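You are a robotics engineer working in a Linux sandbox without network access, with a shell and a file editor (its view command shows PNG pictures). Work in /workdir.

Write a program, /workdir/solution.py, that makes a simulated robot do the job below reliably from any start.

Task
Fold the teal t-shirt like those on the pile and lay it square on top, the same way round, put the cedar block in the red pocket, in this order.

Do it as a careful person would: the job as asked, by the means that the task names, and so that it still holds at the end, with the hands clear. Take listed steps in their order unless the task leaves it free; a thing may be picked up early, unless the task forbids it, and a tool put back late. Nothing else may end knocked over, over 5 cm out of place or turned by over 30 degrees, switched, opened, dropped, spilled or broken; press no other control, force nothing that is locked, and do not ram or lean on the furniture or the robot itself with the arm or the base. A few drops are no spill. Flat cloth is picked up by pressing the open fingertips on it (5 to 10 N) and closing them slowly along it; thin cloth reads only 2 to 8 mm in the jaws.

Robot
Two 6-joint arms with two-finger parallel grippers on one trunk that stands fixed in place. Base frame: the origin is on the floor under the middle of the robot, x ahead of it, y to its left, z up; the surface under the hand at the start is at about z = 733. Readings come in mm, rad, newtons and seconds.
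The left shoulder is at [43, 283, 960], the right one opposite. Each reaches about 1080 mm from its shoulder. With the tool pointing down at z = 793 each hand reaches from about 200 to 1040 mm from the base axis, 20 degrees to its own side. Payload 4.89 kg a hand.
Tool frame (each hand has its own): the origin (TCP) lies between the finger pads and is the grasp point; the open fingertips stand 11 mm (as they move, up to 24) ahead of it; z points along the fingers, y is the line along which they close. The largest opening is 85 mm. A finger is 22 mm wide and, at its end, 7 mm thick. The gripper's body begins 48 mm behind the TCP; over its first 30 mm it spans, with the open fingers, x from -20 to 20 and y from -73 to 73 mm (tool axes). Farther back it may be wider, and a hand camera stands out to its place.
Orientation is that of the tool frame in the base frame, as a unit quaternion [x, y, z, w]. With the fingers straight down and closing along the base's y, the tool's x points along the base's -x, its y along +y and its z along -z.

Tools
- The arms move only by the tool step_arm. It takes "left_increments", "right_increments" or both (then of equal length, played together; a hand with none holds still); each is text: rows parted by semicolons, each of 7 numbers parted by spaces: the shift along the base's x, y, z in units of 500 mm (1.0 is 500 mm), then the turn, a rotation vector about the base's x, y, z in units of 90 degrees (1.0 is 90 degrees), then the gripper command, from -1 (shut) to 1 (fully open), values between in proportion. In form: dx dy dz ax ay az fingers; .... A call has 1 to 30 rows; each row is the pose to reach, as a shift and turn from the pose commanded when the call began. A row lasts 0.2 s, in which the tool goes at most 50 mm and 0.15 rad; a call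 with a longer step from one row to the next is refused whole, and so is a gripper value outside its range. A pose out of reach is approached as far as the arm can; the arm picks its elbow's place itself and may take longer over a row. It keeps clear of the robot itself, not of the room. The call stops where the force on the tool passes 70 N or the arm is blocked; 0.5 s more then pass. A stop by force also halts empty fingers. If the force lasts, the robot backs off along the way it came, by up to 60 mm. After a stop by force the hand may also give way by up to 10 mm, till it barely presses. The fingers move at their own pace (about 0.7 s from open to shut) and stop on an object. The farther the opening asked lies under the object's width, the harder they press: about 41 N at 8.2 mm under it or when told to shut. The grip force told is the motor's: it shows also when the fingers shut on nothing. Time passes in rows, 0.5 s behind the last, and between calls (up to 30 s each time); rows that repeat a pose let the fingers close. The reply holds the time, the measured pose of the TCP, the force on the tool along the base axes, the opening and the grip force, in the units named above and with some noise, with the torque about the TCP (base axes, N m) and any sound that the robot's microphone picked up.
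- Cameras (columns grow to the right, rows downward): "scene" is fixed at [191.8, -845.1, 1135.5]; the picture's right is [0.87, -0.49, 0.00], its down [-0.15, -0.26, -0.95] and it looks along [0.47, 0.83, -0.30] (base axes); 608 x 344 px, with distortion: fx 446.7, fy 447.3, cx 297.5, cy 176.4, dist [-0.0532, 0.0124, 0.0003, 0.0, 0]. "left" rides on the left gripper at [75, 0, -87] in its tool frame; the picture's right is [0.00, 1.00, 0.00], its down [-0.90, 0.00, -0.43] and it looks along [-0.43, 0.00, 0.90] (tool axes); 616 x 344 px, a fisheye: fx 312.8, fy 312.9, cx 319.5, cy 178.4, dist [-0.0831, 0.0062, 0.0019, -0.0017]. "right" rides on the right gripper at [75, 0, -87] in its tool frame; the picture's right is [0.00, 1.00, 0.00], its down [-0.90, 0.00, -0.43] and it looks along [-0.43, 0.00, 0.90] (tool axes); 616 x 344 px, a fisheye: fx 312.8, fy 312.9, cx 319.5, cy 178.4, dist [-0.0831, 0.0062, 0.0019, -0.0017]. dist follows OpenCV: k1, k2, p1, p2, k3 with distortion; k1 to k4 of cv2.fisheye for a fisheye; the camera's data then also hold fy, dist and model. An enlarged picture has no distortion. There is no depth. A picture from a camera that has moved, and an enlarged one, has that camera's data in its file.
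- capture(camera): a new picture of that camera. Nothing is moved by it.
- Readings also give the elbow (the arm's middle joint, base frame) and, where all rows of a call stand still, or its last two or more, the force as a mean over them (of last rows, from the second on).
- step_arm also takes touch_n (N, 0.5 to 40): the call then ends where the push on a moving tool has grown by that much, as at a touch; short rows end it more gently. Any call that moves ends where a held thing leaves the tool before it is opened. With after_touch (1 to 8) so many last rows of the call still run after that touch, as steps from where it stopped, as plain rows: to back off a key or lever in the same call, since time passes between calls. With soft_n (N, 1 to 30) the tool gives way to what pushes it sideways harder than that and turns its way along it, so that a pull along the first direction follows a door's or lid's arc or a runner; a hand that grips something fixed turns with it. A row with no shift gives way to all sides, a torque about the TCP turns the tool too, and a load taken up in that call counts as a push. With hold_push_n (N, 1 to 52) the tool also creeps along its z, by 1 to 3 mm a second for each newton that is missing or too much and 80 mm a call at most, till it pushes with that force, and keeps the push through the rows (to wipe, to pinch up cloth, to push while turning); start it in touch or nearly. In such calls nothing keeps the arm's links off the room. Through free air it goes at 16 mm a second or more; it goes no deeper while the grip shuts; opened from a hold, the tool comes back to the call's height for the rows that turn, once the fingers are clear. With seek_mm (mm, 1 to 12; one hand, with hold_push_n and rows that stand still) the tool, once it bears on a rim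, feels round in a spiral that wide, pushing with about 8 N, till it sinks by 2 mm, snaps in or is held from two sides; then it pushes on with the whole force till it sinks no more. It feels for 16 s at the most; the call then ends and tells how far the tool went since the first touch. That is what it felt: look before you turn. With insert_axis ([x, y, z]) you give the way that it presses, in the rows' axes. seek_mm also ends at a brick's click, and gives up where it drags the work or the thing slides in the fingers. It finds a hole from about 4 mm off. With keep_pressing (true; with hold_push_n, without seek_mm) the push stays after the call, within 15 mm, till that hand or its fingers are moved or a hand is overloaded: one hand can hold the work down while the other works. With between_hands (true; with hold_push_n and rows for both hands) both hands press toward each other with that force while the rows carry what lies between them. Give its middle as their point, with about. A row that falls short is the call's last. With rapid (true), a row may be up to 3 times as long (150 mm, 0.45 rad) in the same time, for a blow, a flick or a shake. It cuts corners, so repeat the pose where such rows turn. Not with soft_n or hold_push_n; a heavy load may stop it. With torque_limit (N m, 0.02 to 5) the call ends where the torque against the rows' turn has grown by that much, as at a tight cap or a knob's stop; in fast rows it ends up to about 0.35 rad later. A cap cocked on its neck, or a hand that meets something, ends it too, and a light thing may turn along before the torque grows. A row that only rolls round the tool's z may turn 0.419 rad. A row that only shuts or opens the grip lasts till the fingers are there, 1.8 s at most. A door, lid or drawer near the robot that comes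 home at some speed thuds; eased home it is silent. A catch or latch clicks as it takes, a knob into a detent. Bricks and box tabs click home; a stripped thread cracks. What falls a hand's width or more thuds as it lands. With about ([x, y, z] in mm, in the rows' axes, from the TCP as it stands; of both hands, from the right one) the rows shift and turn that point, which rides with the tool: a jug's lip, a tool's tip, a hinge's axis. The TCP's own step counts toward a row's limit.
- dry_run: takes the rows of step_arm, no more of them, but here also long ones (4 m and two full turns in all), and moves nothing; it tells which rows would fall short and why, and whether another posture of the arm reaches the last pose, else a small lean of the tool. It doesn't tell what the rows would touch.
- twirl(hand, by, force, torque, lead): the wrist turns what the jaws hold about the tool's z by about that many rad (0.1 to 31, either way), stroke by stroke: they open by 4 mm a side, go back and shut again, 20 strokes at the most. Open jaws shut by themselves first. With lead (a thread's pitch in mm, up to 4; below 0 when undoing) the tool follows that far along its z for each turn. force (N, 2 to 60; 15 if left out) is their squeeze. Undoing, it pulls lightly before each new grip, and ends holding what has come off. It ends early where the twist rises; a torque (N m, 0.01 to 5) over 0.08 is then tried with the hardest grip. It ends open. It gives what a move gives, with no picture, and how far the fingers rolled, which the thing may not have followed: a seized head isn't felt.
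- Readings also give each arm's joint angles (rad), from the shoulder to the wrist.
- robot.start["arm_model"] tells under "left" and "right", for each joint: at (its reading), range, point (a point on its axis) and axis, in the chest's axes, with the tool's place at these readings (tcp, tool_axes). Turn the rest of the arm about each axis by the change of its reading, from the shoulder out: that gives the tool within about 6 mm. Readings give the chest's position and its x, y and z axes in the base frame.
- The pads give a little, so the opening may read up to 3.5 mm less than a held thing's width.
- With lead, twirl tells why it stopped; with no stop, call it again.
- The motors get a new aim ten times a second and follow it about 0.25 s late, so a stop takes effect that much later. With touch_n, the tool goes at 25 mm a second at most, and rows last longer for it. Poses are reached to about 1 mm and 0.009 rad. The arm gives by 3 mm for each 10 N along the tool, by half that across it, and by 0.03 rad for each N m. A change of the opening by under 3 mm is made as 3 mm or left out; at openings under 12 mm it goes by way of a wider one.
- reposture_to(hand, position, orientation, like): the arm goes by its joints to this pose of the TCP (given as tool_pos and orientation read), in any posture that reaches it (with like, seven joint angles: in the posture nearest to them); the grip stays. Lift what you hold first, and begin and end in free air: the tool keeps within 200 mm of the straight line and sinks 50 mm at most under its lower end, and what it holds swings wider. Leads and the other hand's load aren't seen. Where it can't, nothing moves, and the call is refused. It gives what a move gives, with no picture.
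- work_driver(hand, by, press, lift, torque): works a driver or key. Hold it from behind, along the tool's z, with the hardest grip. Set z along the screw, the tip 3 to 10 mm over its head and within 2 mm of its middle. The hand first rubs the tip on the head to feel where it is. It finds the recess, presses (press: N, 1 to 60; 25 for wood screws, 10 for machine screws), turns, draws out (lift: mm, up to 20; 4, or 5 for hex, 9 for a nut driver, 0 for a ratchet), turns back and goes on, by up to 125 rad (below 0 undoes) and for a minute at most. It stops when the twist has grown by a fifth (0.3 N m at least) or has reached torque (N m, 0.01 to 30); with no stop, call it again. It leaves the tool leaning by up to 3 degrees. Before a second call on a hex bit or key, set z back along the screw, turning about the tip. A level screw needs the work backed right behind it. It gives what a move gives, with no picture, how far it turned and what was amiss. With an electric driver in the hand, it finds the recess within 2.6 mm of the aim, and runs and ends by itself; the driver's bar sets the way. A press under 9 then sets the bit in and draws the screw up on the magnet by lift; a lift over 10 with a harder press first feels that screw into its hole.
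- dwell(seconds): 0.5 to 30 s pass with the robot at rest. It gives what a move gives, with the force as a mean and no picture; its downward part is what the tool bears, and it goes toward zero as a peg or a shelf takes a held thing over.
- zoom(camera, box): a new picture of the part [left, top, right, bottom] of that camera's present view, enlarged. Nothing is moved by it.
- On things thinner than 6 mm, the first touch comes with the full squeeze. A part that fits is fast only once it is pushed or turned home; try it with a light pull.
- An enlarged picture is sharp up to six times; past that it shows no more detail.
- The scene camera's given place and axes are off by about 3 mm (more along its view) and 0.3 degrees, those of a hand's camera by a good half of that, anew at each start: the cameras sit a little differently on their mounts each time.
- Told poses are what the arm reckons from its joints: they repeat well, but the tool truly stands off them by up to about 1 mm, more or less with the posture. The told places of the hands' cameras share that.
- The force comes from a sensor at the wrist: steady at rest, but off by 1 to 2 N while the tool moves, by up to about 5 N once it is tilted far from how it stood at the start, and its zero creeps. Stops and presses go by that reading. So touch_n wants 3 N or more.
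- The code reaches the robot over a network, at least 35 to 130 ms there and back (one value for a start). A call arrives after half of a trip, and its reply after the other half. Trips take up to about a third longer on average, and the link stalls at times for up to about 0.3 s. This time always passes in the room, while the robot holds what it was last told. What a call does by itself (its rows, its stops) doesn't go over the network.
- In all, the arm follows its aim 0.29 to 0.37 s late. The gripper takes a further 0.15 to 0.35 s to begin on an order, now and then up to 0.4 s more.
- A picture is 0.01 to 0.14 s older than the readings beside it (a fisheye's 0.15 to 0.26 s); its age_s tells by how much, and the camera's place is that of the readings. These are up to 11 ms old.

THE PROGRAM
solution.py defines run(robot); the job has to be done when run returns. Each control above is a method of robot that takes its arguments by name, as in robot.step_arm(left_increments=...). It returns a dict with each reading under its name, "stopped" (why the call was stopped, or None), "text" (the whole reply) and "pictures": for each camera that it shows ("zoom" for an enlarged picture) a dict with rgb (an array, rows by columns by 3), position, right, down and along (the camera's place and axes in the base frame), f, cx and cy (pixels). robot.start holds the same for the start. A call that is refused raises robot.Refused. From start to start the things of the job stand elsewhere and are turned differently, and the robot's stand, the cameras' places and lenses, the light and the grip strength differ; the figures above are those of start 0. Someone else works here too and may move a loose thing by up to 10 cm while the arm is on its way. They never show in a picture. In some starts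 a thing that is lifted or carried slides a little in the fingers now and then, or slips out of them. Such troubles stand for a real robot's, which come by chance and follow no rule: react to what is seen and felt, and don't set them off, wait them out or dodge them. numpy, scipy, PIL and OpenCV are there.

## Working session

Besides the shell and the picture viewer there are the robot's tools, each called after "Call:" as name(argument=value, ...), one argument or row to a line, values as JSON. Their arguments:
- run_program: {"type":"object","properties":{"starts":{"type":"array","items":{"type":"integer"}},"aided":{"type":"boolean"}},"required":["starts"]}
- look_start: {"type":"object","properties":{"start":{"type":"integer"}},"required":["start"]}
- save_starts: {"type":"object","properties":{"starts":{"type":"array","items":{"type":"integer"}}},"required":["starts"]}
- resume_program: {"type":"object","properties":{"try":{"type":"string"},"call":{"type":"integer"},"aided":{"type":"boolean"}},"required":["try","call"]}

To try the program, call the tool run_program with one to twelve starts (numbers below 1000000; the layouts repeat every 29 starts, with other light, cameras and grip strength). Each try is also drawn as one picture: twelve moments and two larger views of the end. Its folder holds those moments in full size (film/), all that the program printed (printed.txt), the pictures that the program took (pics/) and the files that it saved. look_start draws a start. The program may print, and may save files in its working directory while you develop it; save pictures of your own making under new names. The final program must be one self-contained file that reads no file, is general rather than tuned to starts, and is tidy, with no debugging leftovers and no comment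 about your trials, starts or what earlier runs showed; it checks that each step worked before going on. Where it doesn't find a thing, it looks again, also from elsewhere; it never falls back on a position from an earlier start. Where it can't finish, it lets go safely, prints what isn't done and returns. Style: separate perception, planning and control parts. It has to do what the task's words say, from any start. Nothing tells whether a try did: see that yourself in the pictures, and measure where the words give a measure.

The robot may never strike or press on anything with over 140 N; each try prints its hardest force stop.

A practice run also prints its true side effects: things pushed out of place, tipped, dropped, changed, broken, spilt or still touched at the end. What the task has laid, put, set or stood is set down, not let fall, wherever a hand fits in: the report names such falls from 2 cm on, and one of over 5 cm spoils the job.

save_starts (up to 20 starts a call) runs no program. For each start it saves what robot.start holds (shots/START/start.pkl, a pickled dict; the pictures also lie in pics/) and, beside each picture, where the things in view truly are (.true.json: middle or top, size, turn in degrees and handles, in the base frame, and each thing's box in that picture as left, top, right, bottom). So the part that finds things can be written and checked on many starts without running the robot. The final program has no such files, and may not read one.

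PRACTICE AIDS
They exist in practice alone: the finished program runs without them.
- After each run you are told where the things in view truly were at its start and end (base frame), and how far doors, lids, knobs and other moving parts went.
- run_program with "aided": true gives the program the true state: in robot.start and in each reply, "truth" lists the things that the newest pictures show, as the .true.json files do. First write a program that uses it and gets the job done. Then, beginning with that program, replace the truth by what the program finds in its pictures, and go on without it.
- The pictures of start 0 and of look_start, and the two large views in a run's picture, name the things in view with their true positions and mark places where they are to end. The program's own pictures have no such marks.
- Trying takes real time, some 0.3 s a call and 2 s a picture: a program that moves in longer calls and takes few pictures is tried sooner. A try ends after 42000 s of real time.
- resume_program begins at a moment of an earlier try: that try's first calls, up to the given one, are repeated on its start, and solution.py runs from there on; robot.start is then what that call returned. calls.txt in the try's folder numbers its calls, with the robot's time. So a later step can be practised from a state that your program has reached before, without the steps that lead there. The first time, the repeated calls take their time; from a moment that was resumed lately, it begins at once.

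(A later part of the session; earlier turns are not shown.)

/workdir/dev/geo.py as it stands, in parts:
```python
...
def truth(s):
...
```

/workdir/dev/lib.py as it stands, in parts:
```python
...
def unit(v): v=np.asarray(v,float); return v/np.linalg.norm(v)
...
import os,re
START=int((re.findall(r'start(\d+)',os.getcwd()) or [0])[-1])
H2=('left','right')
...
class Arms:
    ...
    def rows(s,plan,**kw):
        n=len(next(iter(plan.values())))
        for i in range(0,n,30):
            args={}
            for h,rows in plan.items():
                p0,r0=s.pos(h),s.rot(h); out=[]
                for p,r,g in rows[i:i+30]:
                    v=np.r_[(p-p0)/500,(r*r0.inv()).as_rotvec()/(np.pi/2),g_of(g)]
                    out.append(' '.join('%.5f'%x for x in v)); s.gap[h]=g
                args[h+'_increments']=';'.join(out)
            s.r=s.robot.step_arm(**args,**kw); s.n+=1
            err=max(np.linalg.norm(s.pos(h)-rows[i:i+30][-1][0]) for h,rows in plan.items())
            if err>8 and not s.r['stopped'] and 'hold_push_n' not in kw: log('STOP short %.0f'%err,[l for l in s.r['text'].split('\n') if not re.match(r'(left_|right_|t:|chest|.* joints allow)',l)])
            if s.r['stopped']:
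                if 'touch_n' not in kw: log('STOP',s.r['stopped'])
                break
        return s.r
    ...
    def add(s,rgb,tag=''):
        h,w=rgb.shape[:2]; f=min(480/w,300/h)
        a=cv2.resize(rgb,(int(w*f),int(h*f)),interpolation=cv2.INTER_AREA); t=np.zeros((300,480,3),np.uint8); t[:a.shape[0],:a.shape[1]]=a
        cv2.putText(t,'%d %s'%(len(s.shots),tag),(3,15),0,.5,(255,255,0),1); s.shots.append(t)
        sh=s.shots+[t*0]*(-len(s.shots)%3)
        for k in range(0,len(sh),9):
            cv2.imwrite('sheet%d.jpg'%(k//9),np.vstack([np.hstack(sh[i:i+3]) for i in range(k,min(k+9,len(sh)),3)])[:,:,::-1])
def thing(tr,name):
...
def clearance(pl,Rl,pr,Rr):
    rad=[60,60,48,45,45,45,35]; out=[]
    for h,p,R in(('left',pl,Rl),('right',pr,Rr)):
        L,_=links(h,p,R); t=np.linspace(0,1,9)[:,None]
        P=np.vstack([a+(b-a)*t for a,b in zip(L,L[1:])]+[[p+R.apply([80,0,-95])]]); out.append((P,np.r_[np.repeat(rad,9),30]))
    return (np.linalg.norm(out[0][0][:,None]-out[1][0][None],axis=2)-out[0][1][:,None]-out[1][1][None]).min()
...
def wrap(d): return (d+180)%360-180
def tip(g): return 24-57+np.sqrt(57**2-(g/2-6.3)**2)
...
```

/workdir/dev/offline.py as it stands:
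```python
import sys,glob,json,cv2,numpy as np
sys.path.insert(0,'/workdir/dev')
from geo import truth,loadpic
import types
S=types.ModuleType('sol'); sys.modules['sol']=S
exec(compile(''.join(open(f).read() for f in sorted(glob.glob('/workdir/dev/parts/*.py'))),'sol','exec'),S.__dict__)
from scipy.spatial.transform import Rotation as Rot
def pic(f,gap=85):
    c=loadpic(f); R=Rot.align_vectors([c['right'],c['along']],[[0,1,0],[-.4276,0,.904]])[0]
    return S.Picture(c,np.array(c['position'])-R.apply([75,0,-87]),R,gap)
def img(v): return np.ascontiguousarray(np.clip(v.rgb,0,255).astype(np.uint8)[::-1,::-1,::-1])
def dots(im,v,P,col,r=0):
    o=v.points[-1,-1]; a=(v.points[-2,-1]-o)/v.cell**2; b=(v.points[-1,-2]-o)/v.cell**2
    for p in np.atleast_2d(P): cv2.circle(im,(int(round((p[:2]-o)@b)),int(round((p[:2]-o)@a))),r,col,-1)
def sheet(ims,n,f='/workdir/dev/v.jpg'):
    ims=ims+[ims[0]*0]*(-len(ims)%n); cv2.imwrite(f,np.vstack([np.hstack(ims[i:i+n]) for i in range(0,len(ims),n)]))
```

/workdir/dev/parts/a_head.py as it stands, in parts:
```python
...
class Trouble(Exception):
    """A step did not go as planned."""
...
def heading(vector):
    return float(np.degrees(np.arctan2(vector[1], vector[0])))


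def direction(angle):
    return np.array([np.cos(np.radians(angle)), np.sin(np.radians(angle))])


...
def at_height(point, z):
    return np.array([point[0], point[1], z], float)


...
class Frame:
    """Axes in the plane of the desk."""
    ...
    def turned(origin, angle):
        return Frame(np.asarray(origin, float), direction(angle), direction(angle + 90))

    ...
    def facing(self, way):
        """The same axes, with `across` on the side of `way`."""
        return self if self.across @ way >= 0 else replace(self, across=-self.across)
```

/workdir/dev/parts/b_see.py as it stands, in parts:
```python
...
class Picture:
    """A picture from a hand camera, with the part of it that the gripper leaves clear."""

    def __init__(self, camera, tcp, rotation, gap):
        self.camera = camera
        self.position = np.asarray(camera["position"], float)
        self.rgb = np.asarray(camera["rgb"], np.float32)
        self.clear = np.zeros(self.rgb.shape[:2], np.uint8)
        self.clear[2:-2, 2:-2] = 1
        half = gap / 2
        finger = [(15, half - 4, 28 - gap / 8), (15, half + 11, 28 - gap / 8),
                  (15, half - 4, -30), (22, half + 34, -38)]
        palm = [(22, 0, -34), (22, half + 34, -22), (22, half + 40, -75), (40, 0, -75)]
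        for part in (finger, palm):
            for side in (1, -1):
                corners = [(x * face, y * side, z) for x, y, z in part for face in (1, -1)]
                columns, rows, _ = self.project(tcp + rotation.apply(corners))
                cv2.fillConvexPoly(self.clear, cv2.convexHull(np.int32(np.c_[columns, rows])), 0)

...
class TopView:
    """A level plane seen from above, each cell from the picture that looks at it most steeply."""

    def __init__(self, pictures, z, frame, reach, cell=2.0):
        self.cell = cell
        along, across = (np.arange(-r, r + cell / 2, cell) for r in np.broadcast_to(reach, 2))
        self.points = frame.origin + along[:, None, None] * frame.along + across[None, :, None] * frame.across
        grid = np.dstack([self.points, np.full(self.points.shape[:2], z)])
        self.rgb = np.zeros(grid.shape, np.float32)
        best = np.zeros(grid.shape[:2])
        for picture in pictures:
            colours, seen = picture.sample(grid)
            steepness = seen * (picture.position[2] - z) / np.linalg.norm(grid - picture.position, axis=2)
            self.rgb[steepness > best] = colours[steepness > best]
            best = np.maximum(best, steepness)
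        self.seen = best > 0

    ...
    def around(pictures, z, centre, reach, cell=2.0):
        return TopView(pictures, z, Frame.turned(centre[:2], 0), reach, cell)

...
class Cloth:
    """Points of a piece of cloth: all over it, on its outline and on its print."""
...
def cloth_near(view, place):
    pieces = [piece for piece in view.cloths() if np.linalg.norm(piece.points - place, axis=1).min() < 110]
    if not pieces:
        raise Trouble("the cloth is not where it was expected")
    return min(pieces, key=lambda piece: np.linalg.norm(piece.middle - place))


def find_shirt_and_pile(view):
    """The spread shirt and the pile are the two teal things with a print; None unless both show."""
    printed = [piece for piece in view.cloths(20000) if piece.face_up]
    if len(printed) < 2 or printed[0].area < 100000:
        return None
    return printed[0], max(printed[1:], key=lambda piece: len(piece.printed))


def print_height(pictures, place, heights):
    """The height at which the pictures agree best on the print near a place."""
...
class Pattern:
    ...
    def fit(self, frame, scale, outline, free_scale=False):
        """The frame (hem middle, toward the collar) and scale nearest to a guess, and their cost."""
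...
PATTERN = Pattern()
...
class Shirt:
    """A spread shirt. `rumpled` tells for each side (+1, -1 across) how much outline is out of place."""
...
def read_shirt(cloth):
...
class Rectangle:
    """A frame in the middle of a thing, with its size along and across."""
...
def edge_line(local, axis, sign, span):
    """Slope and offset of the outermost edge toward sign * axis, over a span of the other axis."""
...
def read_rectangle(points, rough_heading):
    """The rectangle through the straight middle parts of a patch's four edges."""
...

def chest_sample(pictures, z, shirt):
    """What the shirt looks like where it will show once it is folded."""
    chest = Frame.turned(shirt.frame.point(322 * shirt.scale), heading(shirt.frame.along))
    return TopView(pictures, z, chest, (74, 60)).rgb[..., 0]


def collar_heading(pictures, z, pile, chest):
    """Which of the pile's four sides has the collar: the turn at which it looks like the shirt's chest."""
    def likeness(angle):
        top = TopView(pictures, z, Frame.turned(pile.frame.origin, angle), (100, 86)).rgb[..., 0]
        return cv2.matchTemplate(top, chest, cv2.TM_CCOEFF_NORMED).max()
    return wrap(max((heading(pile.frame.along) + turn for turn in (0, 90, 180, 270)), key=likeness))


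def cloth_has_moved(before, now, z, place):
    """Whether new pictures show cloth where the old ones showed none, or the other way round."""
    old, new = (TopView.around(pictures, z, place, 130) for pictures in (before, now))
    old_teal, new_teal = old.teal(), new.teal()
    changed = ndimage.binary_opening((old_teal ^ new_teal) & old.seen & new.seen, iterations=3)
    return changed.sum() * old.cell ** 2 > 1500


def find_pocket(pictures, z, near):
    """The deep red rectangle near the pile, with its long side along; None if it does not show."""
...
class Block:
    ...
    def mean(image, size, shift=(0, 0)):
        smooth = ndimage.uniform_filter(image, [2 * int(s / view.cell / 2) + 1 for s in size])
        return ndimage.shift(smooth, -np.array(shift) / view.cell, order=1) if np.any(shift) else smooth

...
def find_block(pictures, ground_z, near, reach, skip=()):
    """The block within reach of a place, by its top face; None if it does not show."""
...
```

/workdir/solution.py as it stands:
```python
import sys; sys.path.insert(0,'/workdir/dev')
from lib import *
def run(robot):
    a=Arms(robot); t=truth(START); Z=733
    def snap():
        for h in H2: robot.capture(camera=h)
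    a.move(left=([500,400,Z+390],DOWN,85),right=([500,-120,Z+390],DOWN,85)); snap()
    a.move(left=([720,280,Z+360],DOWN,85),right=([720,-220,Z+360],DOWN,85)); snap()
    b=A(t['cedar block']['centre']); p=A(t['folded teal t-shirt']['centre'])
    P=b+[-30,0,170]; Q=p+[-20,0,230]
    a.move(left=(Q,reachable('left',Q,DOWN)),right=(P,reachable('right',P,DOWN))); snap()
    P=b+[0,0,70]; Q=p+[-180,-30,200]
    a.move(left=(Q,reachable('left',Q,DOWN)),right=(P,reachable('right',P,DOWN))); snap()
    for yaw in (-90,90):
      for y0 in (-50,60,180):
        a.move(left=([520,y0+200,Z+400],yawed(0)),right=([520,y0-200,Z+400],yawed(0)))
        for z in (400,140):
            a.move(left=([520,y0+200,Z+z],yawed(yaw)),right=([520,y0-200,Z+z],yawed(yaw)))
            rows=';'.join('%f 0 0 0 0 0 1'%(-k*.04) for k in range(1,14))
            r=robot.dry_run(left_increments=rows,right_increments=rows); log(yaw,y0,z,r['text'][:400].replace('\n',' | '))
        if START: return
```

```bash
cd /workdir && cat > dev/parts/c_plan.py <<'E'
# ---------------------------------------------------------------------------------------------
# Planning
# ---------------------------------------------------------------------------------------------

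TOOL_DOWN = Rotation.from_quat([0, 1, 0, 0])
ARM_BASE = {hand: np.array([60.0, 420.0 * SIDE[hand], 960.0]) for hand in HANDS}
TOOL_LENGTH, WRIST_LINK, WRIST_OFFSET = 242.0, 100.0, 134.0
LONGEST_STRETCH = 798.0  # from the shoulder to the wrist, with the elbow still bent

PINCH_GAP = 30.0
PINCH_LEAN = 24.0  # the most that a hand may lean and still pinch flat cloth
FOLD_TAKE_UP = 11.0  # the cloth that goes into the bend of a fold
EDGE_INSET = 12.0  # from an edge to the middle of the pinch that takes it
RIDGE_INSET = 36.0  # the same for the wide pinch that gathers the packet's fold
RIDGE_TO_MIDDLE = 28.0  # from the fingertips on that ridge to the packet's middle once it has unrolled
HEM_SHORT = 28.0  # how far short of the neck the fingertips stop with the hem
RELEASE_LEAN = 0.0
LAY_LEAN = 45.0


@dataclass
class Pose:
    """Where the fingertips meet, how the tool is turned and how wide it is open."""
    tip: np.ndarray
    rotation: Rotation
    gap: float

    @staticmethod
    def upright(point, z, yaw, gap):
        """Fingers down, the camera behind them as seen along yaw, closing across yaw."""
        return Pose(at_height(point, z), Rotation.from_euler("z", yaw, degrees=True) * TOOL_DOWN, gap)

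    @property
    def tcp(self):
        return self.backed(FINGER_LENGTH).tip

    def backed(self, way):
        return replace(self, tip=self.tip - self.rotation.apply(UP * way))

    def shifted(self, shift=(0, 0), up=0.0):
        return replace(self, tip=self.tip + at_height(shift, up))

    def opened(self, gap):
        return replace(self, gap=gap)

    def leaning(self, toward, angle, about=None):
        """The fingers swung to point toward a level direction, about their tips or another point."""
        swing = Rotation.from_rotvec(np.cross(at_height(unit(toward[:2]), 0), UP) * np.radians(angle))
        about = self.tip if about is None else about
        return Pose(about + swing.apply(self.tip - about), swing * self.rotation, self.gap)


def reaches(hand, pose):
    fingers = pose.rotation.apply(UP)
    wrist = pose.tcp - TOOL_LENGTH * fingers - ARM_BASE[hand]
    swing = np.degrees(np.arcsin(min(1.0, WRIST_OFFSET / np.linalg.norm(wrist[:2]))))
    elbow_axis = at_height(direction(heading(wrist) + SIDE[hand] * swing + 90), 0)
    forearm_end = wrist - WRIST_LINK * unit(np.cross(fingers, elbow_axis)) + SIDE[hand] * WRIST_OFFSET * elbow_axis
    return np.linalg.norm(forearm_end) < LONGEST_STRETCH


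def in_reach(hand, pose, toward=None, about=None):
    """The pose, leaning no more than the arm needs to get there."""
    toward = pose.tip - ARM_BASE[hand] if toward is None else toward
    for angle in range(0, 56, 2):
        leaning = pose.leaning(toward, angle, about)
        if reaches(hand, leaning):
            return leaning
    raise Trouble(f"the {hand} hand does not reach far enough")


def viewpoint(hand, place, z, height, aside=0.0):
    """A pose from which the hand's camera sees a place clear of the fingers."""
    pose = Pose.upright(place[:2] + np.array([52 - 0.21 * height, aside]), z + height, 0, FULL_GAP)
    return in_reach(hand, pose, about=at_height(place, z))


def arc(start, end, share):
    """A point on the way that carries an edge over a fold without pulling the fold up."""
    return start + (end - start) * (1 - np.cos(np.pi * share)) / 2 \
        + UP * 0.36 * np.linalg.norm(end - start) * np.sin(np.pi * share)


def work_area(shirt, pile):
    """Axes away from the robot and to its left, at the near end of the free place that the shirt lies on."""
    desk = Frame.turned(shirt.frame.point(225 * shirt.scale), wrap(heading(pile.frame.along), 90))
    front = desk.local(shirt.cloth.points)[:, 0].min()
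    to_pile = desk.local(pile.frame.origin)[1]
    aside = np.clip(-desk.point(front + 100)[1], -30, 30)
    aside -= np.sign(to_pile) * max(0.0, 385 - abs(to_pile - aside))
    return replace(desk, origin=desk.point(front, aside))


@dataclass
class FirstGrips:
    """The two pinches on the first fold line, and the pull that brings the far one within reach."""
    near_hand: str
    near: Pose
    far: Pose
    away: np.ndarray
    pull: np.ndarray


def plan_first_grips(frame, scale, width, desk, z):
    """Pinches at the hem and the shoulder, on the side of the shirt that `frame.across` points to."""
    line = width / 2 + FOLD_TAKE_UP
    shoulder = scale * np.interp(line / scale, HALF_PATTERN[6:3:-1, 1], HALF_PATTERN[6:3:-1, 0])
    near, far = sorted((frame.point(18, line), frame.point(shoulder - 10, line)), key=lambda p: p @ desk.along)
    far_hand = "left" if frame.across @ desk.across > 0 else "right"
    away = unit(far - near)
    near_pose, far_pose = (Pose.upright(point, z, heading(away), PINCH_GAP) for point in (near, far))
    outward = unit(near - frame.point(235 * scale))
    for way in range(0, 260, 10):
        if reaches(far_hand, far_pose.shifted(way * outward, 40).leaning(away, PINCH_LEAN)):
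            return FirstGrips(OTHER[far_hand], near_pose, far_pose, away, outward * (way + 25 * (way > 0)))
    raise Trouble("the shirt lies too far away")


def plan_first_fold(held, hang, shirt_middle, desk, z):
    """Lift the shirt by its fold line, turn it across the desk and lay it face down, away from the robot."""
    bar = held["left"].tip[:2] - held["right"].tip[:2]
    middle = held["right"].tip[:2] + bar / 2
    turn = wrap(heading(desk.across) - heading(bar))
    yaw = wrap(heading(bar), 180)

    def both(centre, height, share):
        half = direction(heading(bar) + share * turn) * (np.linalg.norm(bar) / 2 + 2)
        return {hand: in_reach(hand, Pose.upright(centre + SIDE[hand] * half, z + height, yaw + share * turn, 0))
                for hand in HANDS}

    inward = shirt_middle - middle
    end = hang - 48
    start = desk.point(end - hang - 52)
    lift = [both(middle + 0.05 * inward, 60, 0),
            both(middle + 0.6 * inward - 40 * desk.along, 0.56 * hang, 0.05),
            both(shirt_middle - 80 * desk.along, 0.92 * hang, 0.25),
            both((shirt_middle + start) / 2 - 30 * desk.along, hang + 18, 0.62),
            both(start, hang + 18, 1)]
    lay = [both(desk.point(end - back), height, 1)
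           for back, height in ((hang - 8, hang - 22), (0.53 * hang, 0.49 * hang), (40, 41), (0, 11))]
    return lift, lay


def plan_second_grips(frame, scale, cloth, z):
    """Pinches on the hem corner and the sleeve tip of the side that `frame.across` points away from."""
    local = frame.local(cloth.points)
    sleeve = local[local[:, 0] > 230 * scale]
    depth = sleeve[:, 1].min() + EDGE_INSET + 6
    sleeve_grip = frame.point(sleeve[np.abs(sleeve[:, 1] - depth) < 3, 0].mean(), depth)
    hem_grip = frame.point(18, local[np.abs(local[:, 0] - 20) < 6, 1].min() + EDGE_INSET)
    sleeve_hand = "left" if frame.along[1] > 0 else "right"
    yaw = heading(-frame.along)
    return sleeve_hand, {sleeve_hand: Pose.upright(sleeve_grip, z, yaw, PINCH_GAP),
                         OTHER[sleeve_hand]: Pose.upright(hem_grip, z, yaw, PINCH_GAP)}


def side_by_side(middle, away, half, z, gap, far_hand):
    """Both hands close together, one beyond the other and leaning apart, closing across `away`."""
    far = Pose.upright(middle + half * away, z, heading(away), gap).leaning(-away, 4)
    near = Pose.upright(middle - half * away, z, heading(away), gap).leaning(away, 21)
    for extra in range(0, 30, 2):
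        poses = {far_hand: far.leaning(away, extra), OTHER[far_hand]: near.leaning(away, extra)}
        if all(reaches(hand, pose.shifted(up=40)) for hand, pose in poses.items()):
            break
    return poses, extra


def far_hand_at(middle):
    return "left" if middle[1] > 0 else "right"


def plan_pull(frame, scale, width, desk, z):
    """How far to draw the shirt in, so that both hands will reach both of its ends."""
    room = desk.local(frame.point(220 * scale, -width / 2))[0] + 20
    for pull in np.arange(0, room, 10):
        ends = [frame.point(along, -pull) for along in (10, 410 * scale)]
        far_hand = far_hand_at(np.mean(ends, axis=0))
        if all(side_by_side(end, frame.across, width / 2 - 20, z, 0, far_hand)[1] <= 2 for end in ends):
            return pull
    return max(room, 0.0)


def plan_second_fold(frame, grips, sleeve_hand, line, pull, z):
    """Draw the shirt in, then carry its near side over a fold that lies `line` from the middle."""
    way = [{} for _ in range(7)]
    for hand, grip in grips.items():
        along, across = frame.local(grip.tip[:2])
        start = at_height(frame.point(along, across - pull), z + 10)
        landing = -across - 2 * line - FOLD_TAKE_UP - PINCH_GAP - pull
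        end = at_height(frame.point(along, landing), z + (18 if hand == sleeve_hand else 11))
        for poses, share in zip(way, np.linspace(0, 1, len(way))):
            poses[hand] = in_reach(hand, Pose(arc(start, end, share), grip.rotation, 0))
    return way


def plan_hem_fold(hem, neck, hem_width, desk, z):
    """Pinches near both corners of the strip's hem, and the way that lays them on its shoulders."""
    along = unit(neck - hem)
    away = Frame.turned(hem, heading(along)).facing(desk.along).across
    far_hand = far_hand_at((hem + neck) / 2)
    half = max(hem_width / 2 - 24, 56)
    start = at_height(hem + EDGE_INSET * along, z + 4)
    end = at_height(neck - HEM_SHORT * along, z + 20)
    grips, _ = side_by_side(start[:2], away, half, z, PINCH_GAP, far_hand)
    way = []
    for share in np.linspace(0, 1, 9)[1:]:
        point = arc(start, end, share)
        poses, _ = side_by_side(point[:2], away, half + 3, point[2], 0, far_hand)
        way.append({hand: in_reach(hand, pose.leaning(-along, RELEASE_LEAN * share), along)
                    if RELEASE_LEAN and share > 0.5 else pose for hand, pose in poses.items()})
    return grips, way


def plan_ridge_grip(packet, z):
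    """The wide pinch over the middle of the packet's fold; `packet.frame.along` points to its open end."""
    point = packet.frame.point(RIDGE_INSET - packet.length / 2)
    yaw = wrap(heading(packet.frame.across), 180)
    return in_reach("left", Pose.upright(point, z, yaw, FULL_GAP - 1), direction(yaw)), yaw


def plan_stacking(packet, yaw, pile, z, pile_z):
    """Lift the packet by its ridge, and lay it on the pile open end first with its other face up."""
    grip = packet.frame.point(RIDGE_INSET - packet.length / 2)
    inward, collar = packet.frame.along, pile.frame.along
    hang = packet.length - 40
    end = pile.frame.point(-RIDGE_TO_MIDDLE)
    end_yaw = yaw + wrap(heading(-collar) - heading(inward))
    lift = [Pose.upright(grip + 15 * inward, z + 55, yaw, 0),
            Pose.upright(grip + 0.4 * hang * inward, z + 0.85 * hang, yaw, 0),
            Pose.upright(grip + 0.8 * hang * inward, pile_z + hang + 40, yaw, 0),
            Pose.upright(end + hang * collar, pile_z + hang + 32, end_yaw, 0)]
    lay = []
    for share in (0, 0.15, 0.35, 0.6, 0.85, 1):
        height = hang * (0.6 * (1 - share) + 0.4 * np.sqrt(1 - share ** 2)) + 14 + 8 * share
        pose = Pose.upright(end + hang * (1 - share) * collar, pile_z + height, end_yaw, 0)
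        lay.append(pose.leaning(collar, LAY_LEAN * min(1.0, 1.3 * share)))
    return ([{"left": in_reach("left", pose)} for pose in way] for way in (lift, lay))


def plan_block_grip(hand, block, ground_z, long_way):
    """Fingers on the block's two ends or on its two sides."""
    closing = block.frame.along if long_way else block.frame.across
    yaw = wrap(heading(closing) - 90 + 25 * SIDE[hand], 180) - 25 * SIDE[hand]
    span = block.size[0 if long_way else 1]
    return in_reach(hand, Pose.upright(block.frame.origin, ground_z + 6, yaw, span + 18), direction(yaw)), span


E
cat > dev/parts/d_ctl.py <<'E'
# ---------------------------------------------------------------------------------------------
# Control
# ---------------------------------------------------------------------------------------------

ROWS_A_CALL = 30
TURN_A_ROW = 0.12  # rad


def fingertip_lag(gap):
    """How far the open fingertips stand behind the place where they meet."""
    return 57 - np.sqrt(57 ** 2 - (gap / 2 - 6.3) ** 2)


class Hands:
    """Moves the two hands and reads their sensors. A way is a list of {hand: Pose}."""

    def __init__(self, robot):
        self.robot = robot
        self.reading = robot.start
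        self.asked_gap = {hand: min(self.gap(hand), FULL_GAP) for hand in HANDS}

    def gap(self, hand):
        return self.reading[f"{hand}_finger_gap"]

    def pose(self, hand):
        rotation = Rotation.from_quat(self.reading[f"{hand}_orientation"])
        tcp = np.array(self.reading[f"{hand}_tool_pos"], float)
        return Pose(tcp, rotation, self.asked_gap[hand]).backed(-FINGER_LENGTH)

    def poses(self, hands=HANDS):
        return {hand: self.pose(hand) for hand in hands}

    def _row_text(self, hand, pose):
        now = self.pose(hand)
        turn = (pose.rotation * now.rotation.inv()).as_rotvec() / (np.pi / 2)
        fingers = np.clip(2 * pose.gap / FULL_GAP - 1, -1, 1)
        return " ".join(f"{value:.5f}" for value in (*(pose.tcp - now.tcp) / 500, *turn, fingers))

    def _play(self, rows, **options):
        """Run rows in one call; returns why it was stopped, or None."""
        increments = {f"{hand}_increments": ";".join(self._row_text(hand, row[hand]) for row in rows)
                      for hand in rows[0]}
        try:
            self.reading = self.robot.step_arm(**increments, **options)
        except self.robot.Refused as refusal:
            raise Trouble(f"a move was refused: {refusal}") from refusal
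        self.asked_gap.update({hand: pose.gap for hand, pose in rows[-1].items()})
        return self.reading["stopped"]

    def _rows(self, way, stride):
        now = self.poses({hand for poses in way for hand in poses})
        rows = []
        for poses in way:
            goal = {**now, **poses}
            turns = {hand: (goal[hand].rotation * now[hand].rotation.inv()).as_rotvec() for hand in now}
            count = max(max(np.linalg.norm(goal[hand].tcp - now[hand].tcp) / stride,
                            np.linalg.norm(turns[hand]) / TURN_A_ROW) for hand in now)
            for share in np.linspace(0, 1, int(count) + 2)[1:]:
                rows.append({hand: Pose(pose.tip + share * (goal[hand].tip - pose.tip),
                                        Rotation.from_rotvec(share * turns[hand]) * pose.rotation, goal[hand].gap)
                             for hand, pose in now.items()})
            now = goal
        return rows

    def follow(self, way, stride=44.0):
        """Go along a way, `stride` mm a row, and make sure that the hands got there."""
        rows = self._rows(way, stride)
        for first in range(0, len(rows), ROWS_A_CALL):
            part = rows[first:first + ROWS_A_CALL]
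            stopped = self._play(part)
            if stopped:
                raise Trouble(f"a move was cut short: {stopped}")
            if any(np.linalg.norm(self.pose(hand).tip - pose.tip) > 18 for hand, pose in part[-1].items()):
                raise Trouble("a hand did not get where it was sent")

    def move(self, poses, stride=44.0):
        self.follow([poses], stride)

    def touch_down(self, hand, depth, force=4.0):
        """Sink until something pushes back."""
        if not self._play(self._rows([{hand: self.pose(hand).shifted(up=-depth)}], 4.0), touch_n=force):
            raise Trouble(f"the {hand} hand felt nothing under it")

    def pinch(self, hands):
        """Press the open fingertips on the cloth just below them and close them along it."""
        for hand in hands:
            self.touch_down(hand, 34)
        self._play([{hand: pose.shifted(up=-2) for hand, pose in self.poses(hands).items()}])
        self._play([{hand: pose.shifted(up=-1).opened(0) for hand, pose in self.poses(hands).items()}])
        self._confirm_cloth(hands)

    def gather(self, hand):
        """Like a pinch, from wide open: the hand rises as its fingertips swing forward."""
        self.touch_down(hand, 56)
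        start = self.pose(hand)
        gaps = np.linspace(start.gap, 20, 12)
        rows = [start] * 3 + [start.backed(fingertip_lag(start.gap) - fingertip_lag(before) + 0.1 * k).opened(gap)
                              for k, (before, gap) in enumerate(zip(gaps, gaps[1:]), 1)]
        self._play([{hand: pose} for pose in (*rows, rows[-1].opened(0))], hold_push_n=9)
        self._confirm_cloth([hand])

    def _confirm_cloth(self, hands):
        self._play([{hand: pose.shifted(up=7) for hand, pose in self.poses(hands).items()}] * 3)
        if any(self.gap(hand) < 0.7 for hand in hands):
            raise Trouble("a pinch missed the cloth")

    def let_go(self, hands, gap=28.0, stroke=None):
        """Open and draw back; `stroke` gives hands that first brush a curled edge flat."""
        self.move({hand: pose.opened(gap) for hand, pose in self.poses(hands).items()})
        brushed = {hand: pose.shifted((stroke or {}).get(hand, (0, 0))) for hand, pose in self.poses(hands).items()}
        self.follow([brushed, {hand: in_reach(hand, pose.backed(70)) for hand, pose in brushed.items()}], 22)

    def pictures(self, hands):
        self.reading = self.robot.dwell(seconds=0.5)
        poses = self.poses(hands)
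        return [Picture(self.robot.capture(camera=hand)["pictures"][hand], pose.tcp, pose.rotation, self.gap(hand))
                for hand, pose in poses.items()]

    def look_from(self, poses):
        self.move(poses)
        return self.pictures(poses)


E
cat > dev/parts/e_job.py <<'E'
# ---------------------------------------------------------------------------------------------
# The job
# ---------------------------------------------------------------------------------------------

class Job:
    def __init__(self, robot):
        self.hands = Hands(robot)
        self.z = ROUGH_DESK_Z
        self.desk = None  # Frame of the work area
        self.pile = None  # Rectangle, along toward the collars
        self.pile_z = None
        self.width = None  # of the folded shirt
        self.scale = 1.0  # of the shirt against the pattern
        self.place = None  # where the shirt was last known to lie
        self.seen = []  # the pictures that it was last seen in
        self.frame = None  # of the shirt: hem middle, toward the collar

    # Looking

    def park(self, hand):
        self.hands.move({hand: Pose.upright((520, 380 * SIDE[hand]), self.z + 260, 0, FULL_GAP)})

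    def look_down(self, place, height, apart=140.0):
        return self.hands.look_from({hand: viewpoint(hand, place, self.z, height, SIDE[hand] * apart)
                                     for hand in HANDS})

    def look_at_shirt(self, thickness, depths=(0,), height=340):
        """Look at the place where the shirt should be, and follow it if it lies off that place."""
        for _ in range(3):
            self.seen = [p for depth in depths for p in self.look_down(self.place + (depth, 0), height)]
            cloth = cloth_near(TopView.around(self.seen, self.z + thickness, self.place, 400), self.place)
            off, self.place = np.linalg.norm(cloth.middle - self.place), cloth.middle
            if off < 70:
                break
        return cloth

    def look_at_pile(self, place):
        return [picture for shift in ((-50, 30), (40, -70)) for picture in
                self.hands.look_from({"left": viewpoint("left", place + (shift[0], 0), self.z, 330, shift[1])})]

    def survey(self):
        """Find the shirt, the pile and their heights."""
        pictures, found = [], None
        for count, place in enumerate(((520, 100), (800, 100), (650, 300), (650, -150))):
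            pictures += self.look_down(np.array(place, float), 370, apart=230)
            found = find_shirt_and_pile(TopView.around(pictures, self.z, (720, 100), (480, 800), 3.0))
            if found and count:
                break
        if not found:
            raise Trouble("the shirt and the pile were not both found")
        self.place = found[0].middle
        self.hands.follow([{"right": Pose.upright(self.place + (-120, -60), self.z + height, 0, PINCH_GAP)}
                           for height in (90, 32)])
        self.hands.touch_down("right", 64)
        self.z = self.hands.pose("right").tip[2] - 3.3
        self.hands.move({"right": self.hands.pose("right").shifted(up=90)})
        self.park("right")

        over_pile = self.look_at_pile(found[1].middle)
        self.pile_z = print_height(over_pile, found[1].middle, self.z + np.arange(10, 110, 2.0)) + 4
        self.read_pile(over_pile, found[1].middle, 0)
        shirt = read_shirt(self.look_at_shirt(3, (-130, 130)))
        chest = chest_sample(self.seen, self.z + 3, shirt)
        self.read_pile(over_pile, found[1].middle, collar_heading(over_pile, self.pile_z, self.pile, chest))
        self.desk = work_area(shirt, self.pile)
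        self.width = self.pile.width - 2
        return shirt

    def read_pile(self, pictures, place, collar):
        view = TopView.around(pictures, self.pile_z - 12, place, 260)
        self.pile = read_rectangle(cloth_near(view, place).points, collar)

    # Folding

    def come_down_on(self, grips, clearance=12.0, first=()):
        """Bring the open fingers just over the cloth, and see that it still lies as it was seen."""
        hover = {hand: in_reach(hand, grip.shifted(up=clearance).backed(70)) for hand, grip in grips.items()}
        self.hands.follow([*first, hover])
        for picture, grip in zip(self.hands.pictures(grips), grips.values()):
            if cloth_has_moved(self.seen, [picture], self.z + clearance / 2, grip.tip):
                raise Trouble("the shirt has been moved")
        self.hands.move({hand: grip.shifted(up=clearance) for hand, grip in grips.items()}, 30)

    def choose_side(self, shirt):
        """The shirt's frame as its smoother side shows it, with `across` pointing to that side."""
        def cost(side):
            frame = shirt.frame.facing(side * shirt.frame.across)
            pull = plan_first_grips(frame, shirt.scale, self.width, self.desk, self.z).pull
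            crossing = max(0.0, frame.point(225, 100)[1] * np.sign(frame.across[1]) - 150)
            return max(shirt.rumpled[side] - 12, 0) + 0.1 * np.linalg.norm(pull) + 0.02 * crossing
        frame = shirt.frame.facing(min((1, -1), key=cost) * shirt.frame.across)
        outline = shirt.cloth.outline[frame.local(shirt.cloth.outline)[:, 1] > 20]
        frame, self.scale, _ = PATTERN.fit(frame, shirt.scale, outline, free_scale=True)
        return frame

    def fold_first_side(self, shirt):
        frame = self.choose_side(shirt)
        plan = plan_first_grips(frame, self.scale, self.width, self.desk, self.z)
        near_hand, far_hand = plan.near_hand, OTHER[plan.near_hand]
        grips = {near_hand: in_reach(near_hand, plan.near, plan.away)}
        if plan.pull.any():
            waiting = in_reach(far_hand, plan.far.shifted(plan.pull, 20), plan.away).backed(130)
            self.come_down_on(grips, first=[{far_hand: in_reach(far_hand, waiting)}])
            self.hands.pinch([near_hand])
            self.hands.move({near_hand: self.hands.pose(near_hand).shifted(plan.pull)}, 20)
            frame = replace(frame, origin=frame.origin + plan.pull)
            self.seen = self.hands.pictures([far_hand])
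            far = plan.far.tip[:2] + plan.pull
            outline = cloth_near(TopView.around(self.seen, self.z + 3, far, 300), far).outline
            frame, _, _ = PATTERN.fit(frame, self.scale, outline[np.linalg.norm(outline - far, axis=1) < 200])
            plan = plan_first_grips(frame, self.scale, self.width, self.desk, self.z)
            grips = {}
        grips[far_hand] = in_reach(far_hand, plan.far.shifted(up=12), plan.away).shifted(up=-12)
        self.come_down_on(grips)
        self.hands.pinch(grips)

        hang = self.width / 2 + FOLD_TAKE_UP + HALF_PATTERN[:, 1].max() * self.scale
        lift, lay = plan_first_fold(self.hands.poses(), hang, frame.point(220 * self.scale), self.desk, self.z)
        self.hands.follow(lift, 35)
        self.hands.follow(lay, 25)
        self.hands.let_go(HANDS)
        hem_hand = near_hand if frame.along @ plan.away > 0 else far_hand
        along = -SIDE[hem_hand] * self.desk.across
        self.frame = Frame(lay[-1][hem_hand].tip[:2] - 18 * along - (self.width / 2 - 12) * self.desk.along,
                           along, self.desk.along)
        self.place = self.frame.point(235 * self.scale, -60)

    def read_half_folded(self):
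        """The shirt with its first side folded in, and how far that fold lies from the middle line."""
        cloth = self.look_at_shirt(4, height=380)
        unfolded = cloth.outline[self.frame.local(cloth.outline)[:, 1] < 50]
        self.frame, _, _ = PATTERN.fit(self.frame, self.scale, unfolded)
        fold = edge_line(self.frame.local(cloth.points), 1, 1, (20, 400 * self.scale))
        return cloth, float(np.polyval(fold, 220 * self.scale))

    def fold_second_side(self):
        cloth, first_line = self.read_half_folded()
        line = np.clip(self.width - first_line, first_line - 12, first_line + 12)
        sleeve_hand, grips = plan_second_grips(self.frame, self.scale, cloth, self.z)
        pull = plan_pull(self.frame, self.scale, self.width, self.desk, self.z)
        self.come_down_on(grips)
        self.hands.pinch(grips)
        self.hands.follow(plan_second_fold(self.frame, grips, sleeve_hand, line, pull, self.z), 25)
        self.hands.let_go(HANDS, 24, {sleeve_hand: 38 * self.frame.across})
        self.place = self.frame.point(220 * self.scale, -pull - PINCH_GAP / 2)

    def fold_hem_up(self):
        cloth = self.look_at_shirt(6, height=300)
        hem, neck, hem_width = read_strip(cloth, heading(self.frame.along))
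        grips, way = plan_hem_fold(hem, neck, hem_width, self.desk, self.z)
        middle = np.mean([grip.tip for grip in grips.values()], axis=0)
        apart = {hand: in_reach(hand, grip.shifted(0.7 * (grip.tip - middle) + (-40, 30 * SIDE[hand], 0), 150))
                 for hand, grip in grips.items()}
        self.come_down_on(grips, 20, first=[apart])
        self.hands.pinch(grips)
        self.hands.follow(way, 25)
        self.hands.let_go(HANDS, 26)
        self.part_hands()
        self.frame = Frame.turned(hem, heading(neck - hem))
        self.place = 0.25 * hem + 0.75 * neck

    def part_hands(self):
        """Each hand goes up and toward its own side."""
        self.hands.move({hand: in_reach(hand, pose.shifted(90 * unit(ARM_BASE[hand][:2] - pose.tip[:2]), 70))
                         for hand, pose in self.hands.poses().items()})

    def lay_on_pile(self):
        self.read_pile(self.look_at_pile(self.pile.frame.origin), self.pile.frame.origin,
                       heading(self.pile.frame.along))
        packet = read_rectangle(self.look_at_shirt(13, height=280).points, heading(self.frame.along))
        self.park("right")
        grip, yaw = plan_ridge_grip(packet, self.z)
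        self.come_down_on({"left": grip}, 26)
        self.hands.gather("left")
        lift, lay = plan_stacking(packet, yaw, self.pile, self.z, self.pile_z)
        self.hands.follow(lift, 25)
        self.hands.follow(lay, 15)
        self.hands.let_go(["left"])

    def check_stack(self):
        pictures = self.look_at_pile(self.pile.frame.origin)
        view = TopView.around(pictures, self.pile_z + 8, self.pile.frame.origin, 260)
        return cloth_near(view, self.pile.frame.origin)

    # The block

    def search_block(self):
        """Look over the desk for the block, and look closely at each thing that might be it."""
        rejected = []
        for hand, ahead, aside in (("right", 280, -290), ("right", 200, -60), ("left", 150, 200),
                                   ("right", 100, -400), ("left", 50, 400)):
            self.park(OTHER[hand])
            place = self.desk.point(ahead, aside)
            pictures = [p for shift in (-50, 50) for p in
                        self.hands.look_from({hand: viewpoint(hand, place + (shift, 0), self.z, 300, shift)})]
            for _ in range(3):
                guess = find_block(pictures, self.z, place, 260, rejected)
                if guess is None:
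                    break
                block = self.look_at_block(hand, guess.frame.origin, self.z)
                if block:
                    return hand, block
                rejected.append(guess.frame.origin)
        raise Trouble("the block was not found")

    def look_at_block(self, hand, place, ground_z):
        pictures = self.hands.look_from({hand: viewpoint(hand, place, self.z, 150)})
        block = find_block(pictures, ground_z, place, 130)
        return block if block and block.contrast > 0.17 else None

    def pick_block(self, hand, block):
        grip, span = plan_block_grip(hand, block, self.z, long_way=hand == "left")
        self.hands.move({hand: in_reach(hand, grip.shifted(up=130))})
        again = find_block(self.hands.look_from({hand: grip.shifted(up=60)}), self.z, block.frame.origin, 60)
        if again is None or np.linalg.norm(again.frame.origin - block.frame.origin) > 9:
            raise Trouble("the block has been moved")
        self.hands.move({hand: grip}, 20)
        self.hands.follow([{hand: grip.opened(span - 12)}] * 2)
        if abs(self.hands.gap(hand) - span) > 6:
            raise Trouble("the fingers missed the block")
        self.hands.move({hand: self.hands.pose(hand).shifted(up=30)}, 15)

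    def set_block_down(self, hand, place, yaw, ground_z):
        held = self.hands.pose(hand)
        over = Pose.upright(place, held.tip[2], yaw, held.gap)
        self.hands.move({hand: over}, 25)
        self.hands.move({hand: replace(over, tip=at_height(place, ground_z + 20))}, 15)
        self.hands.touch_down(hand, 24)
        self.hands.let_go([hand], self.hands.gap(hand) + 14)

    def pocket_block(self):
        hand, block = self.search_block()
        if hand == "right":
            self.pick_block(hand, block)
            place = self.desk.point(30, 0)
            self.set_block_down(hand, place, heading(self.desk.across), self.z)
            self.park(hand)
        else:
            place = block.frame.origin
        near = self.pile.frame.origin - 150 * self.desk.along
        pocket = find_pocket(self.hands.look_from({"left": viewpoint("left", near, self.z, 240)}), self.z + 12, near)
        block = self.look_at_block("left", place, self.z)
        self.pick_block("left", block)
        self.set_block_down("left", pocket.frame.origin, wrap(heading(pocket.frame.across), 180), self.z + 5)
        self.park("left")


def run(robot):
    job = Job(robot)
    job.fold_first_side(job.survey())
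    job.fold_second_side()
    job.fold_hem_up()
    job.lay_on_pile()
    job.check_stack()
    job.pocket_block()
E
python3 - <<'E'
p='/workdir/dev/parts/b_see.py'; s=open(p).read()
s=s.replace('''def chest_sample''','''def read_strip(cloth, collar):
    """The middles of the hem and the neck of a shirt with both sides folded in, and the hem's width."""
    strip = read_rectangle(cloth.points, collar)
    local = strip.frame.local(cloth.points)
    ends = []
    for sign in (-1, 1):
        span = sorted((0.1 * sign * strip.length, 0.45 * sign * strip.length))
        along = edge_line(local, 0, sign, (-0.25 * strip.width, 0.25 * strip.width))[1]
        sides = [np.polyval(edge_line(local, 1, side, span), along) for side in (1, -1)]
        ends.append((strip.frame.point(along, np.mean(sides)), sides[0] - sides[1]))
    return ends[0][0], ends[1][0], ends[0][1]


def chest_sample''')
open(p,'w').write(s)
E
cat > dev/tail.py <<'E'


# ---- development only
import os as _os, re as _re, time as _time, pickle as _pickle, traceback as _tb
_START=int((_re.findall(r'start(\d+)',_os.getcwd()) or [0])[-1]); _LOG=open('log.txt','w'); _T0=_time.time(); _tiles=[]; _J=[]
def _log(*a): _LOG.write(' '.join(str(np.round(x,1).tolist()) if isinstance(x,(np.ndarray,float,np.floating)) else str(x) for x in a)+'\n'); _LOG.flush()
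def print(*a): _log('PRINT',*a); __import__('builtins').print(*a)
def _add(rgb,tag=''):
    rgb=np.clip(rgb,0,255).astype(np.uint8); h,w=rgb.shape[:2]; f=min(480/w,300/h)
    a=cv2.resize(rgb,(int(w*f),int(h*f)),interpolation=cv2.INTER_AREA); t=np.zeros((300,480,3),np.uint8); t[:a.shape[0],:a.shape[1]]=a
    cv2.putText(t,'%d:%d %s'%(_START,len(_tiles),tag),(3,20),0,.7,(255,255,0),2); _tiles.append(t); sh=_tiles+[t*0]*(-len(_tiles)%3)
    for k in range(0,len(sh),9): cv2.imwrite('sheet%d.jpg'%(k//9),np.vstack([np.hstack(sh[i:i+3]) for i in range(k,min(k+9,len(sh)),3)])[:,:,::-1])
def _top(pics,z,c,span,tag=''): _add(TopView.around(pics,z,c,(span,span*1.6),span/150).rgb[::-1,::-1],tag)
def _zoom(at,size,tag=''):
    robot=_J[0].hands.robot; c=robot.start['pictures']['scene']; d=np.array(at)-c['position']; z=d@c['along']; u=c['cx']+c['f']*(d@c['right'])/z; v=c['cy']+c['f']*(d@c['down'])/z
    H,W=c['rgb'].shape[:2]; w=min(c['f']*size/z,W/2-1); hh=min(w*.625,H/2-1); u=np.clip(u,w,W-w); v=np.clip(v,hh,H-hh)
    _add(robot.zoom(camera='scene',box=[int(u-w),int(v-hh),int(u+w),int(v+hh)])['pictures']['zoom']['rgb'],tag)
def _hook(owner,name,after=None,before=None):
    if not (hasattr(owner,name) if owner else name in globals()): return
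    f=getattr(owner,name) if owner else globals()[name]
    def g(*a,**k):
        if before: before(*a)
        try: r=f(*a,**k)
        except Trouble as e:
            if not hasattr(e,'told'):
                e.told=1; rd=_J[0].hands.reading
                _log('TROUBLE',name,e,'t%.0f'%rd['t'],'>'.join('%s'%x.name for x in _tb.extract_tb(e.__traceback__)[1:]),[l[:200] for l in rd['text'].split('\n') if not _re.match(r'(left_|right_|t:|chest|.* joints allow)',l)])
            raise
        if after: after(r,*a)
        return r
    setattr(owner,name,g) if owner else globals().__setitem__(name,g)
_hook(Job,'__init__',lambda r,j,*a:_J.append(j))
for _n in ('survey','fold_first_side','fold_second_side','fold_hem_up','lay_on_pile','pocket_block','lay_again','square_up'):
    _hook(Job,_n,lambda r,j,*a,n=_n:_log('done',n,'t%.0f w%.0f'%(j.hands.reading['t'],_time.time()-_T0)))
_hook(Job,'survey',lambda r,j:_log('survey z',j.z,'pile',j.pile_z-j.z,j.pile.frame.origin,heading(j.pile.frame.along),j.pile.length,j.pile.width))
_hook(Job,'choose_side',lambda r,j,s:_log('side',r.across,'sc %.3f'%j.scale,{k:round(v) for k,v in s.rumpled.items()}))
_hook(Job,'look_at_shirt',lambda r,j,th,*a:_top(j.seen,j.z+th,j.place,{3:270,4:230,6:160}.get(th,125)))
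_hook(Job,'read_half_folded',lambda r,j:_log('half',r[1],'turn',wrap(heading(j.frame.along)-heading(j.desk.across),180)))
_hook(Hands,'_confirm_cloth',lambda r,h,hs:_log('grip',*['%s %.1f'%(x[0],h.gap(x)) for x in hs]))
_hook(None,'plan_pull',lambda r,*a:_log('pull',r))
_hook(None,'read_strip',lambda r,c,a:_log('strip len',np.linalg.norm(r[1]-r[0]),'hemw',r[2],'w',read_rectangle(c.points,a).width))
_hook(None,'plan_ridge_grip',lambda r,p,z:(_log('packet',p.length,p.width),_zoom(at_height(p.frame.origin,z),190)))
_hook(Job,'look_at_block',lambda r,*a:_log('block',*([r.frame.origin,heading(r.frame.along),r.size,'%.2f'%r.contrast] if r else [None])))
def _stack(r,j):
    l=j.pile.frame.local(r.points); _log('stack',l.min(0),l.max(0),'pile',j.pile.length/2,j.pile.width/2)
    v=TopView(_last[0],j.pile_z+10,j.pile.frame,(150,240),1.); im=np.ascontiguousarray(v.rgb[::-1,::-1]); a,b=int(j.pile.length/2),int(j.pile.width/2)
    cv2.rectangle(im,(240-b,150-a),(240+b,150+a),(255,0,255),1); _add(im); _zoom(at_height(j.pile.frame.origin,j.pile_z),190)
_last=[None]
_hook(Job,'look_at_pile',lambda r,*a:_last.__setitem__(0,r))
_hook(Job,'check_stack',_stack)
E
cat > dev/build.py <<'E'
import glob,sys
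s=''.join(open(f).read() for f in sorted(glob.glob('/workdir/dev/parts/*.py')))
if 'clean' not in sys.argv:
    s+=open('/workdir/dev/tail.py').read()
    if len(sys.argv)>1: s+='_V=%s.get(_START,{}); globals().update(_V); _log("var",_V)\n'%sys.argv[1]
compile(s,'s','exec'); open('/workdir/solution.py','w').write(s)
E
cat > dev/t3.py <<'E'
# plan all 29 layouts from the truth; report leans and arm clearance
from offline import *
from lib import clearance
import pickle
A=np.array
class Fake:
    Refused=KeyError
def lean(p): return np.degrees(np.arccos(-p.rotation.apply([0,0,1])[2]))
for s in range(29):
    t=truth(s); T=t['teal t-shirt']; z=T['neck'][2]-2. if 'cedar block' not in t else t['cedar block']['foot_top_z'][0]
    oc=A(T['own_corners'])[:,:2]; fr=S.Frame.turned(A(T['centre'][:2]),S.heading(T['neck'][:2]-A(T['centre'][:2]))); fr.origin=fr.point(-232)
    pts=A([fr.point(*p) for p in S.PATTERN.points]); shirt=S.Shirt(fr,1.,{},S.Cloth(pts,pts,pts,2))
    pile=S.Rectangle(S.Frame.turned(A(t['folded teal t-shirt']['centre'][:2])-[10,0],t['keeping tray']['yaw']+91),215,183)
    desk=S.work_area(shirt,pile); out=[]
    def chk(way):
        H=S.Hands.__new__(S.Hands); H.poses=lambda hs:{h:way[0][h] for h in hs}; rows=H._rows(way,40)
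        c=min(clearance(r['left'].tcp,r['left'].rotation,r['right'].tcp,r['right'].rotation) for r in rows) if len(way[0])>1 else 0
        return 'c%d l%d'%(c,max(lean(p) for r in rows for p in r.values()))
    for side in (1,-1):
        try:
            f=fr.facing(A([0,side])); p=S.plan_first_grips(f,1.,181,desk,z); fh=S.OTHER[p.near_hand]
            held={p.near_hand:p.near.shifted(p.pull),fh:S.in_reach(fh,p.far.shifted(p.pull),p.away)}
            look={h:S.viewpoint(h,fr.point(232)+(130,0),z,340,S.SIDE[h]*140) for h in S.HANDS}
            hov={h:g.backed(80) for h,g in held.items()}
            lift,lay=S.plan_first_fold(held,358,f.point(220)+p.pull,desk,z); out.append('%s pull%d %s %s'%('LR'[side<0],np.linalg.norm(p.pull),chk([look,hov]),chk([held]+lift+lay)))
        except S.Trouble as e: out.append(str(e))
    for sg in (1,-1):
        try:
            f=S.Frame(desk.point(310-78,-220*sg),sg*desk.across,desk.along); pull=S.plan_pull(f,1.,181,desk,z)
            g,way=S.plan_hem_fold(f.point(0,-pull-15),f.point(435,-pull-15),178,desk,z)
            pk=S.Rectangle(S.Frame.turned(f.point(330,-pull-15),S.heading(f.along)),215,181); gr,yaw=S.plan_ridge_grip(pk,z); a,b=S.plan_stacking(pk,yaw,pile,z,z+44)
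            out.append('p%d %s r%d %s'%(pull,chk([g]+way),lean(gr),chk(a)[3:]))
        except S.Trouble as e: out.append(str(e))
    print(s,' | '.join(out))
E
cd dev && python3 t3.py
```

```text
0 L pull0 c42 l20 c77 l20 | R pull0 c30 l3 c32 l0 | p70 c31 l20 r0 l0 | p90 c31 l20 r0 l0
1 L pull0 c31 l3 c41 l3 | R pull0 c55 l15 c73 l15 | p110 c31 l20 r0 l0 | p90 c31 l20 r0 l0
2 L pull0 c57 l17 c75 l18 | R pull0 c44 l6 c48 l7 | p130 c31 l20 r0 l0 | p110 c31 l20 r0 l0
3 L pull84 c60 l15 c48 l15 | R pull45 c76 l15 c65 l16 | p161 c31 l28 r0 l7 | p161 c31 l26 r0 l7/workdir/dev/t3.py:8: RuntimeWarning: invalid value encountered in arccos
  def lean(p): return np.degrees(np.arccos(-p.rotation.apply([0,0,1])[2]))
Traceback (most recent call last):
  File "/workdir/dev/t3.py", line 32, in <module>
    out.append('p%d %s r%d %s'%(pull,chk([g]+way),lean(gr),chk(a)[3:]))
                                                           ~~~^^^
  File "/workdir/dev/t3.py", line 18, in chk
    return 'c%d l%d'%(c,max(lean(p) for r in rows for p in r.values()))
           ~~~~~~~~~^~~~~~~~~~~~~~~~~~~~~~~~~~~~~~~~~~~~~~~~~~~~~~~~~~~
ValueError: cannot convert float NaN to integer
```

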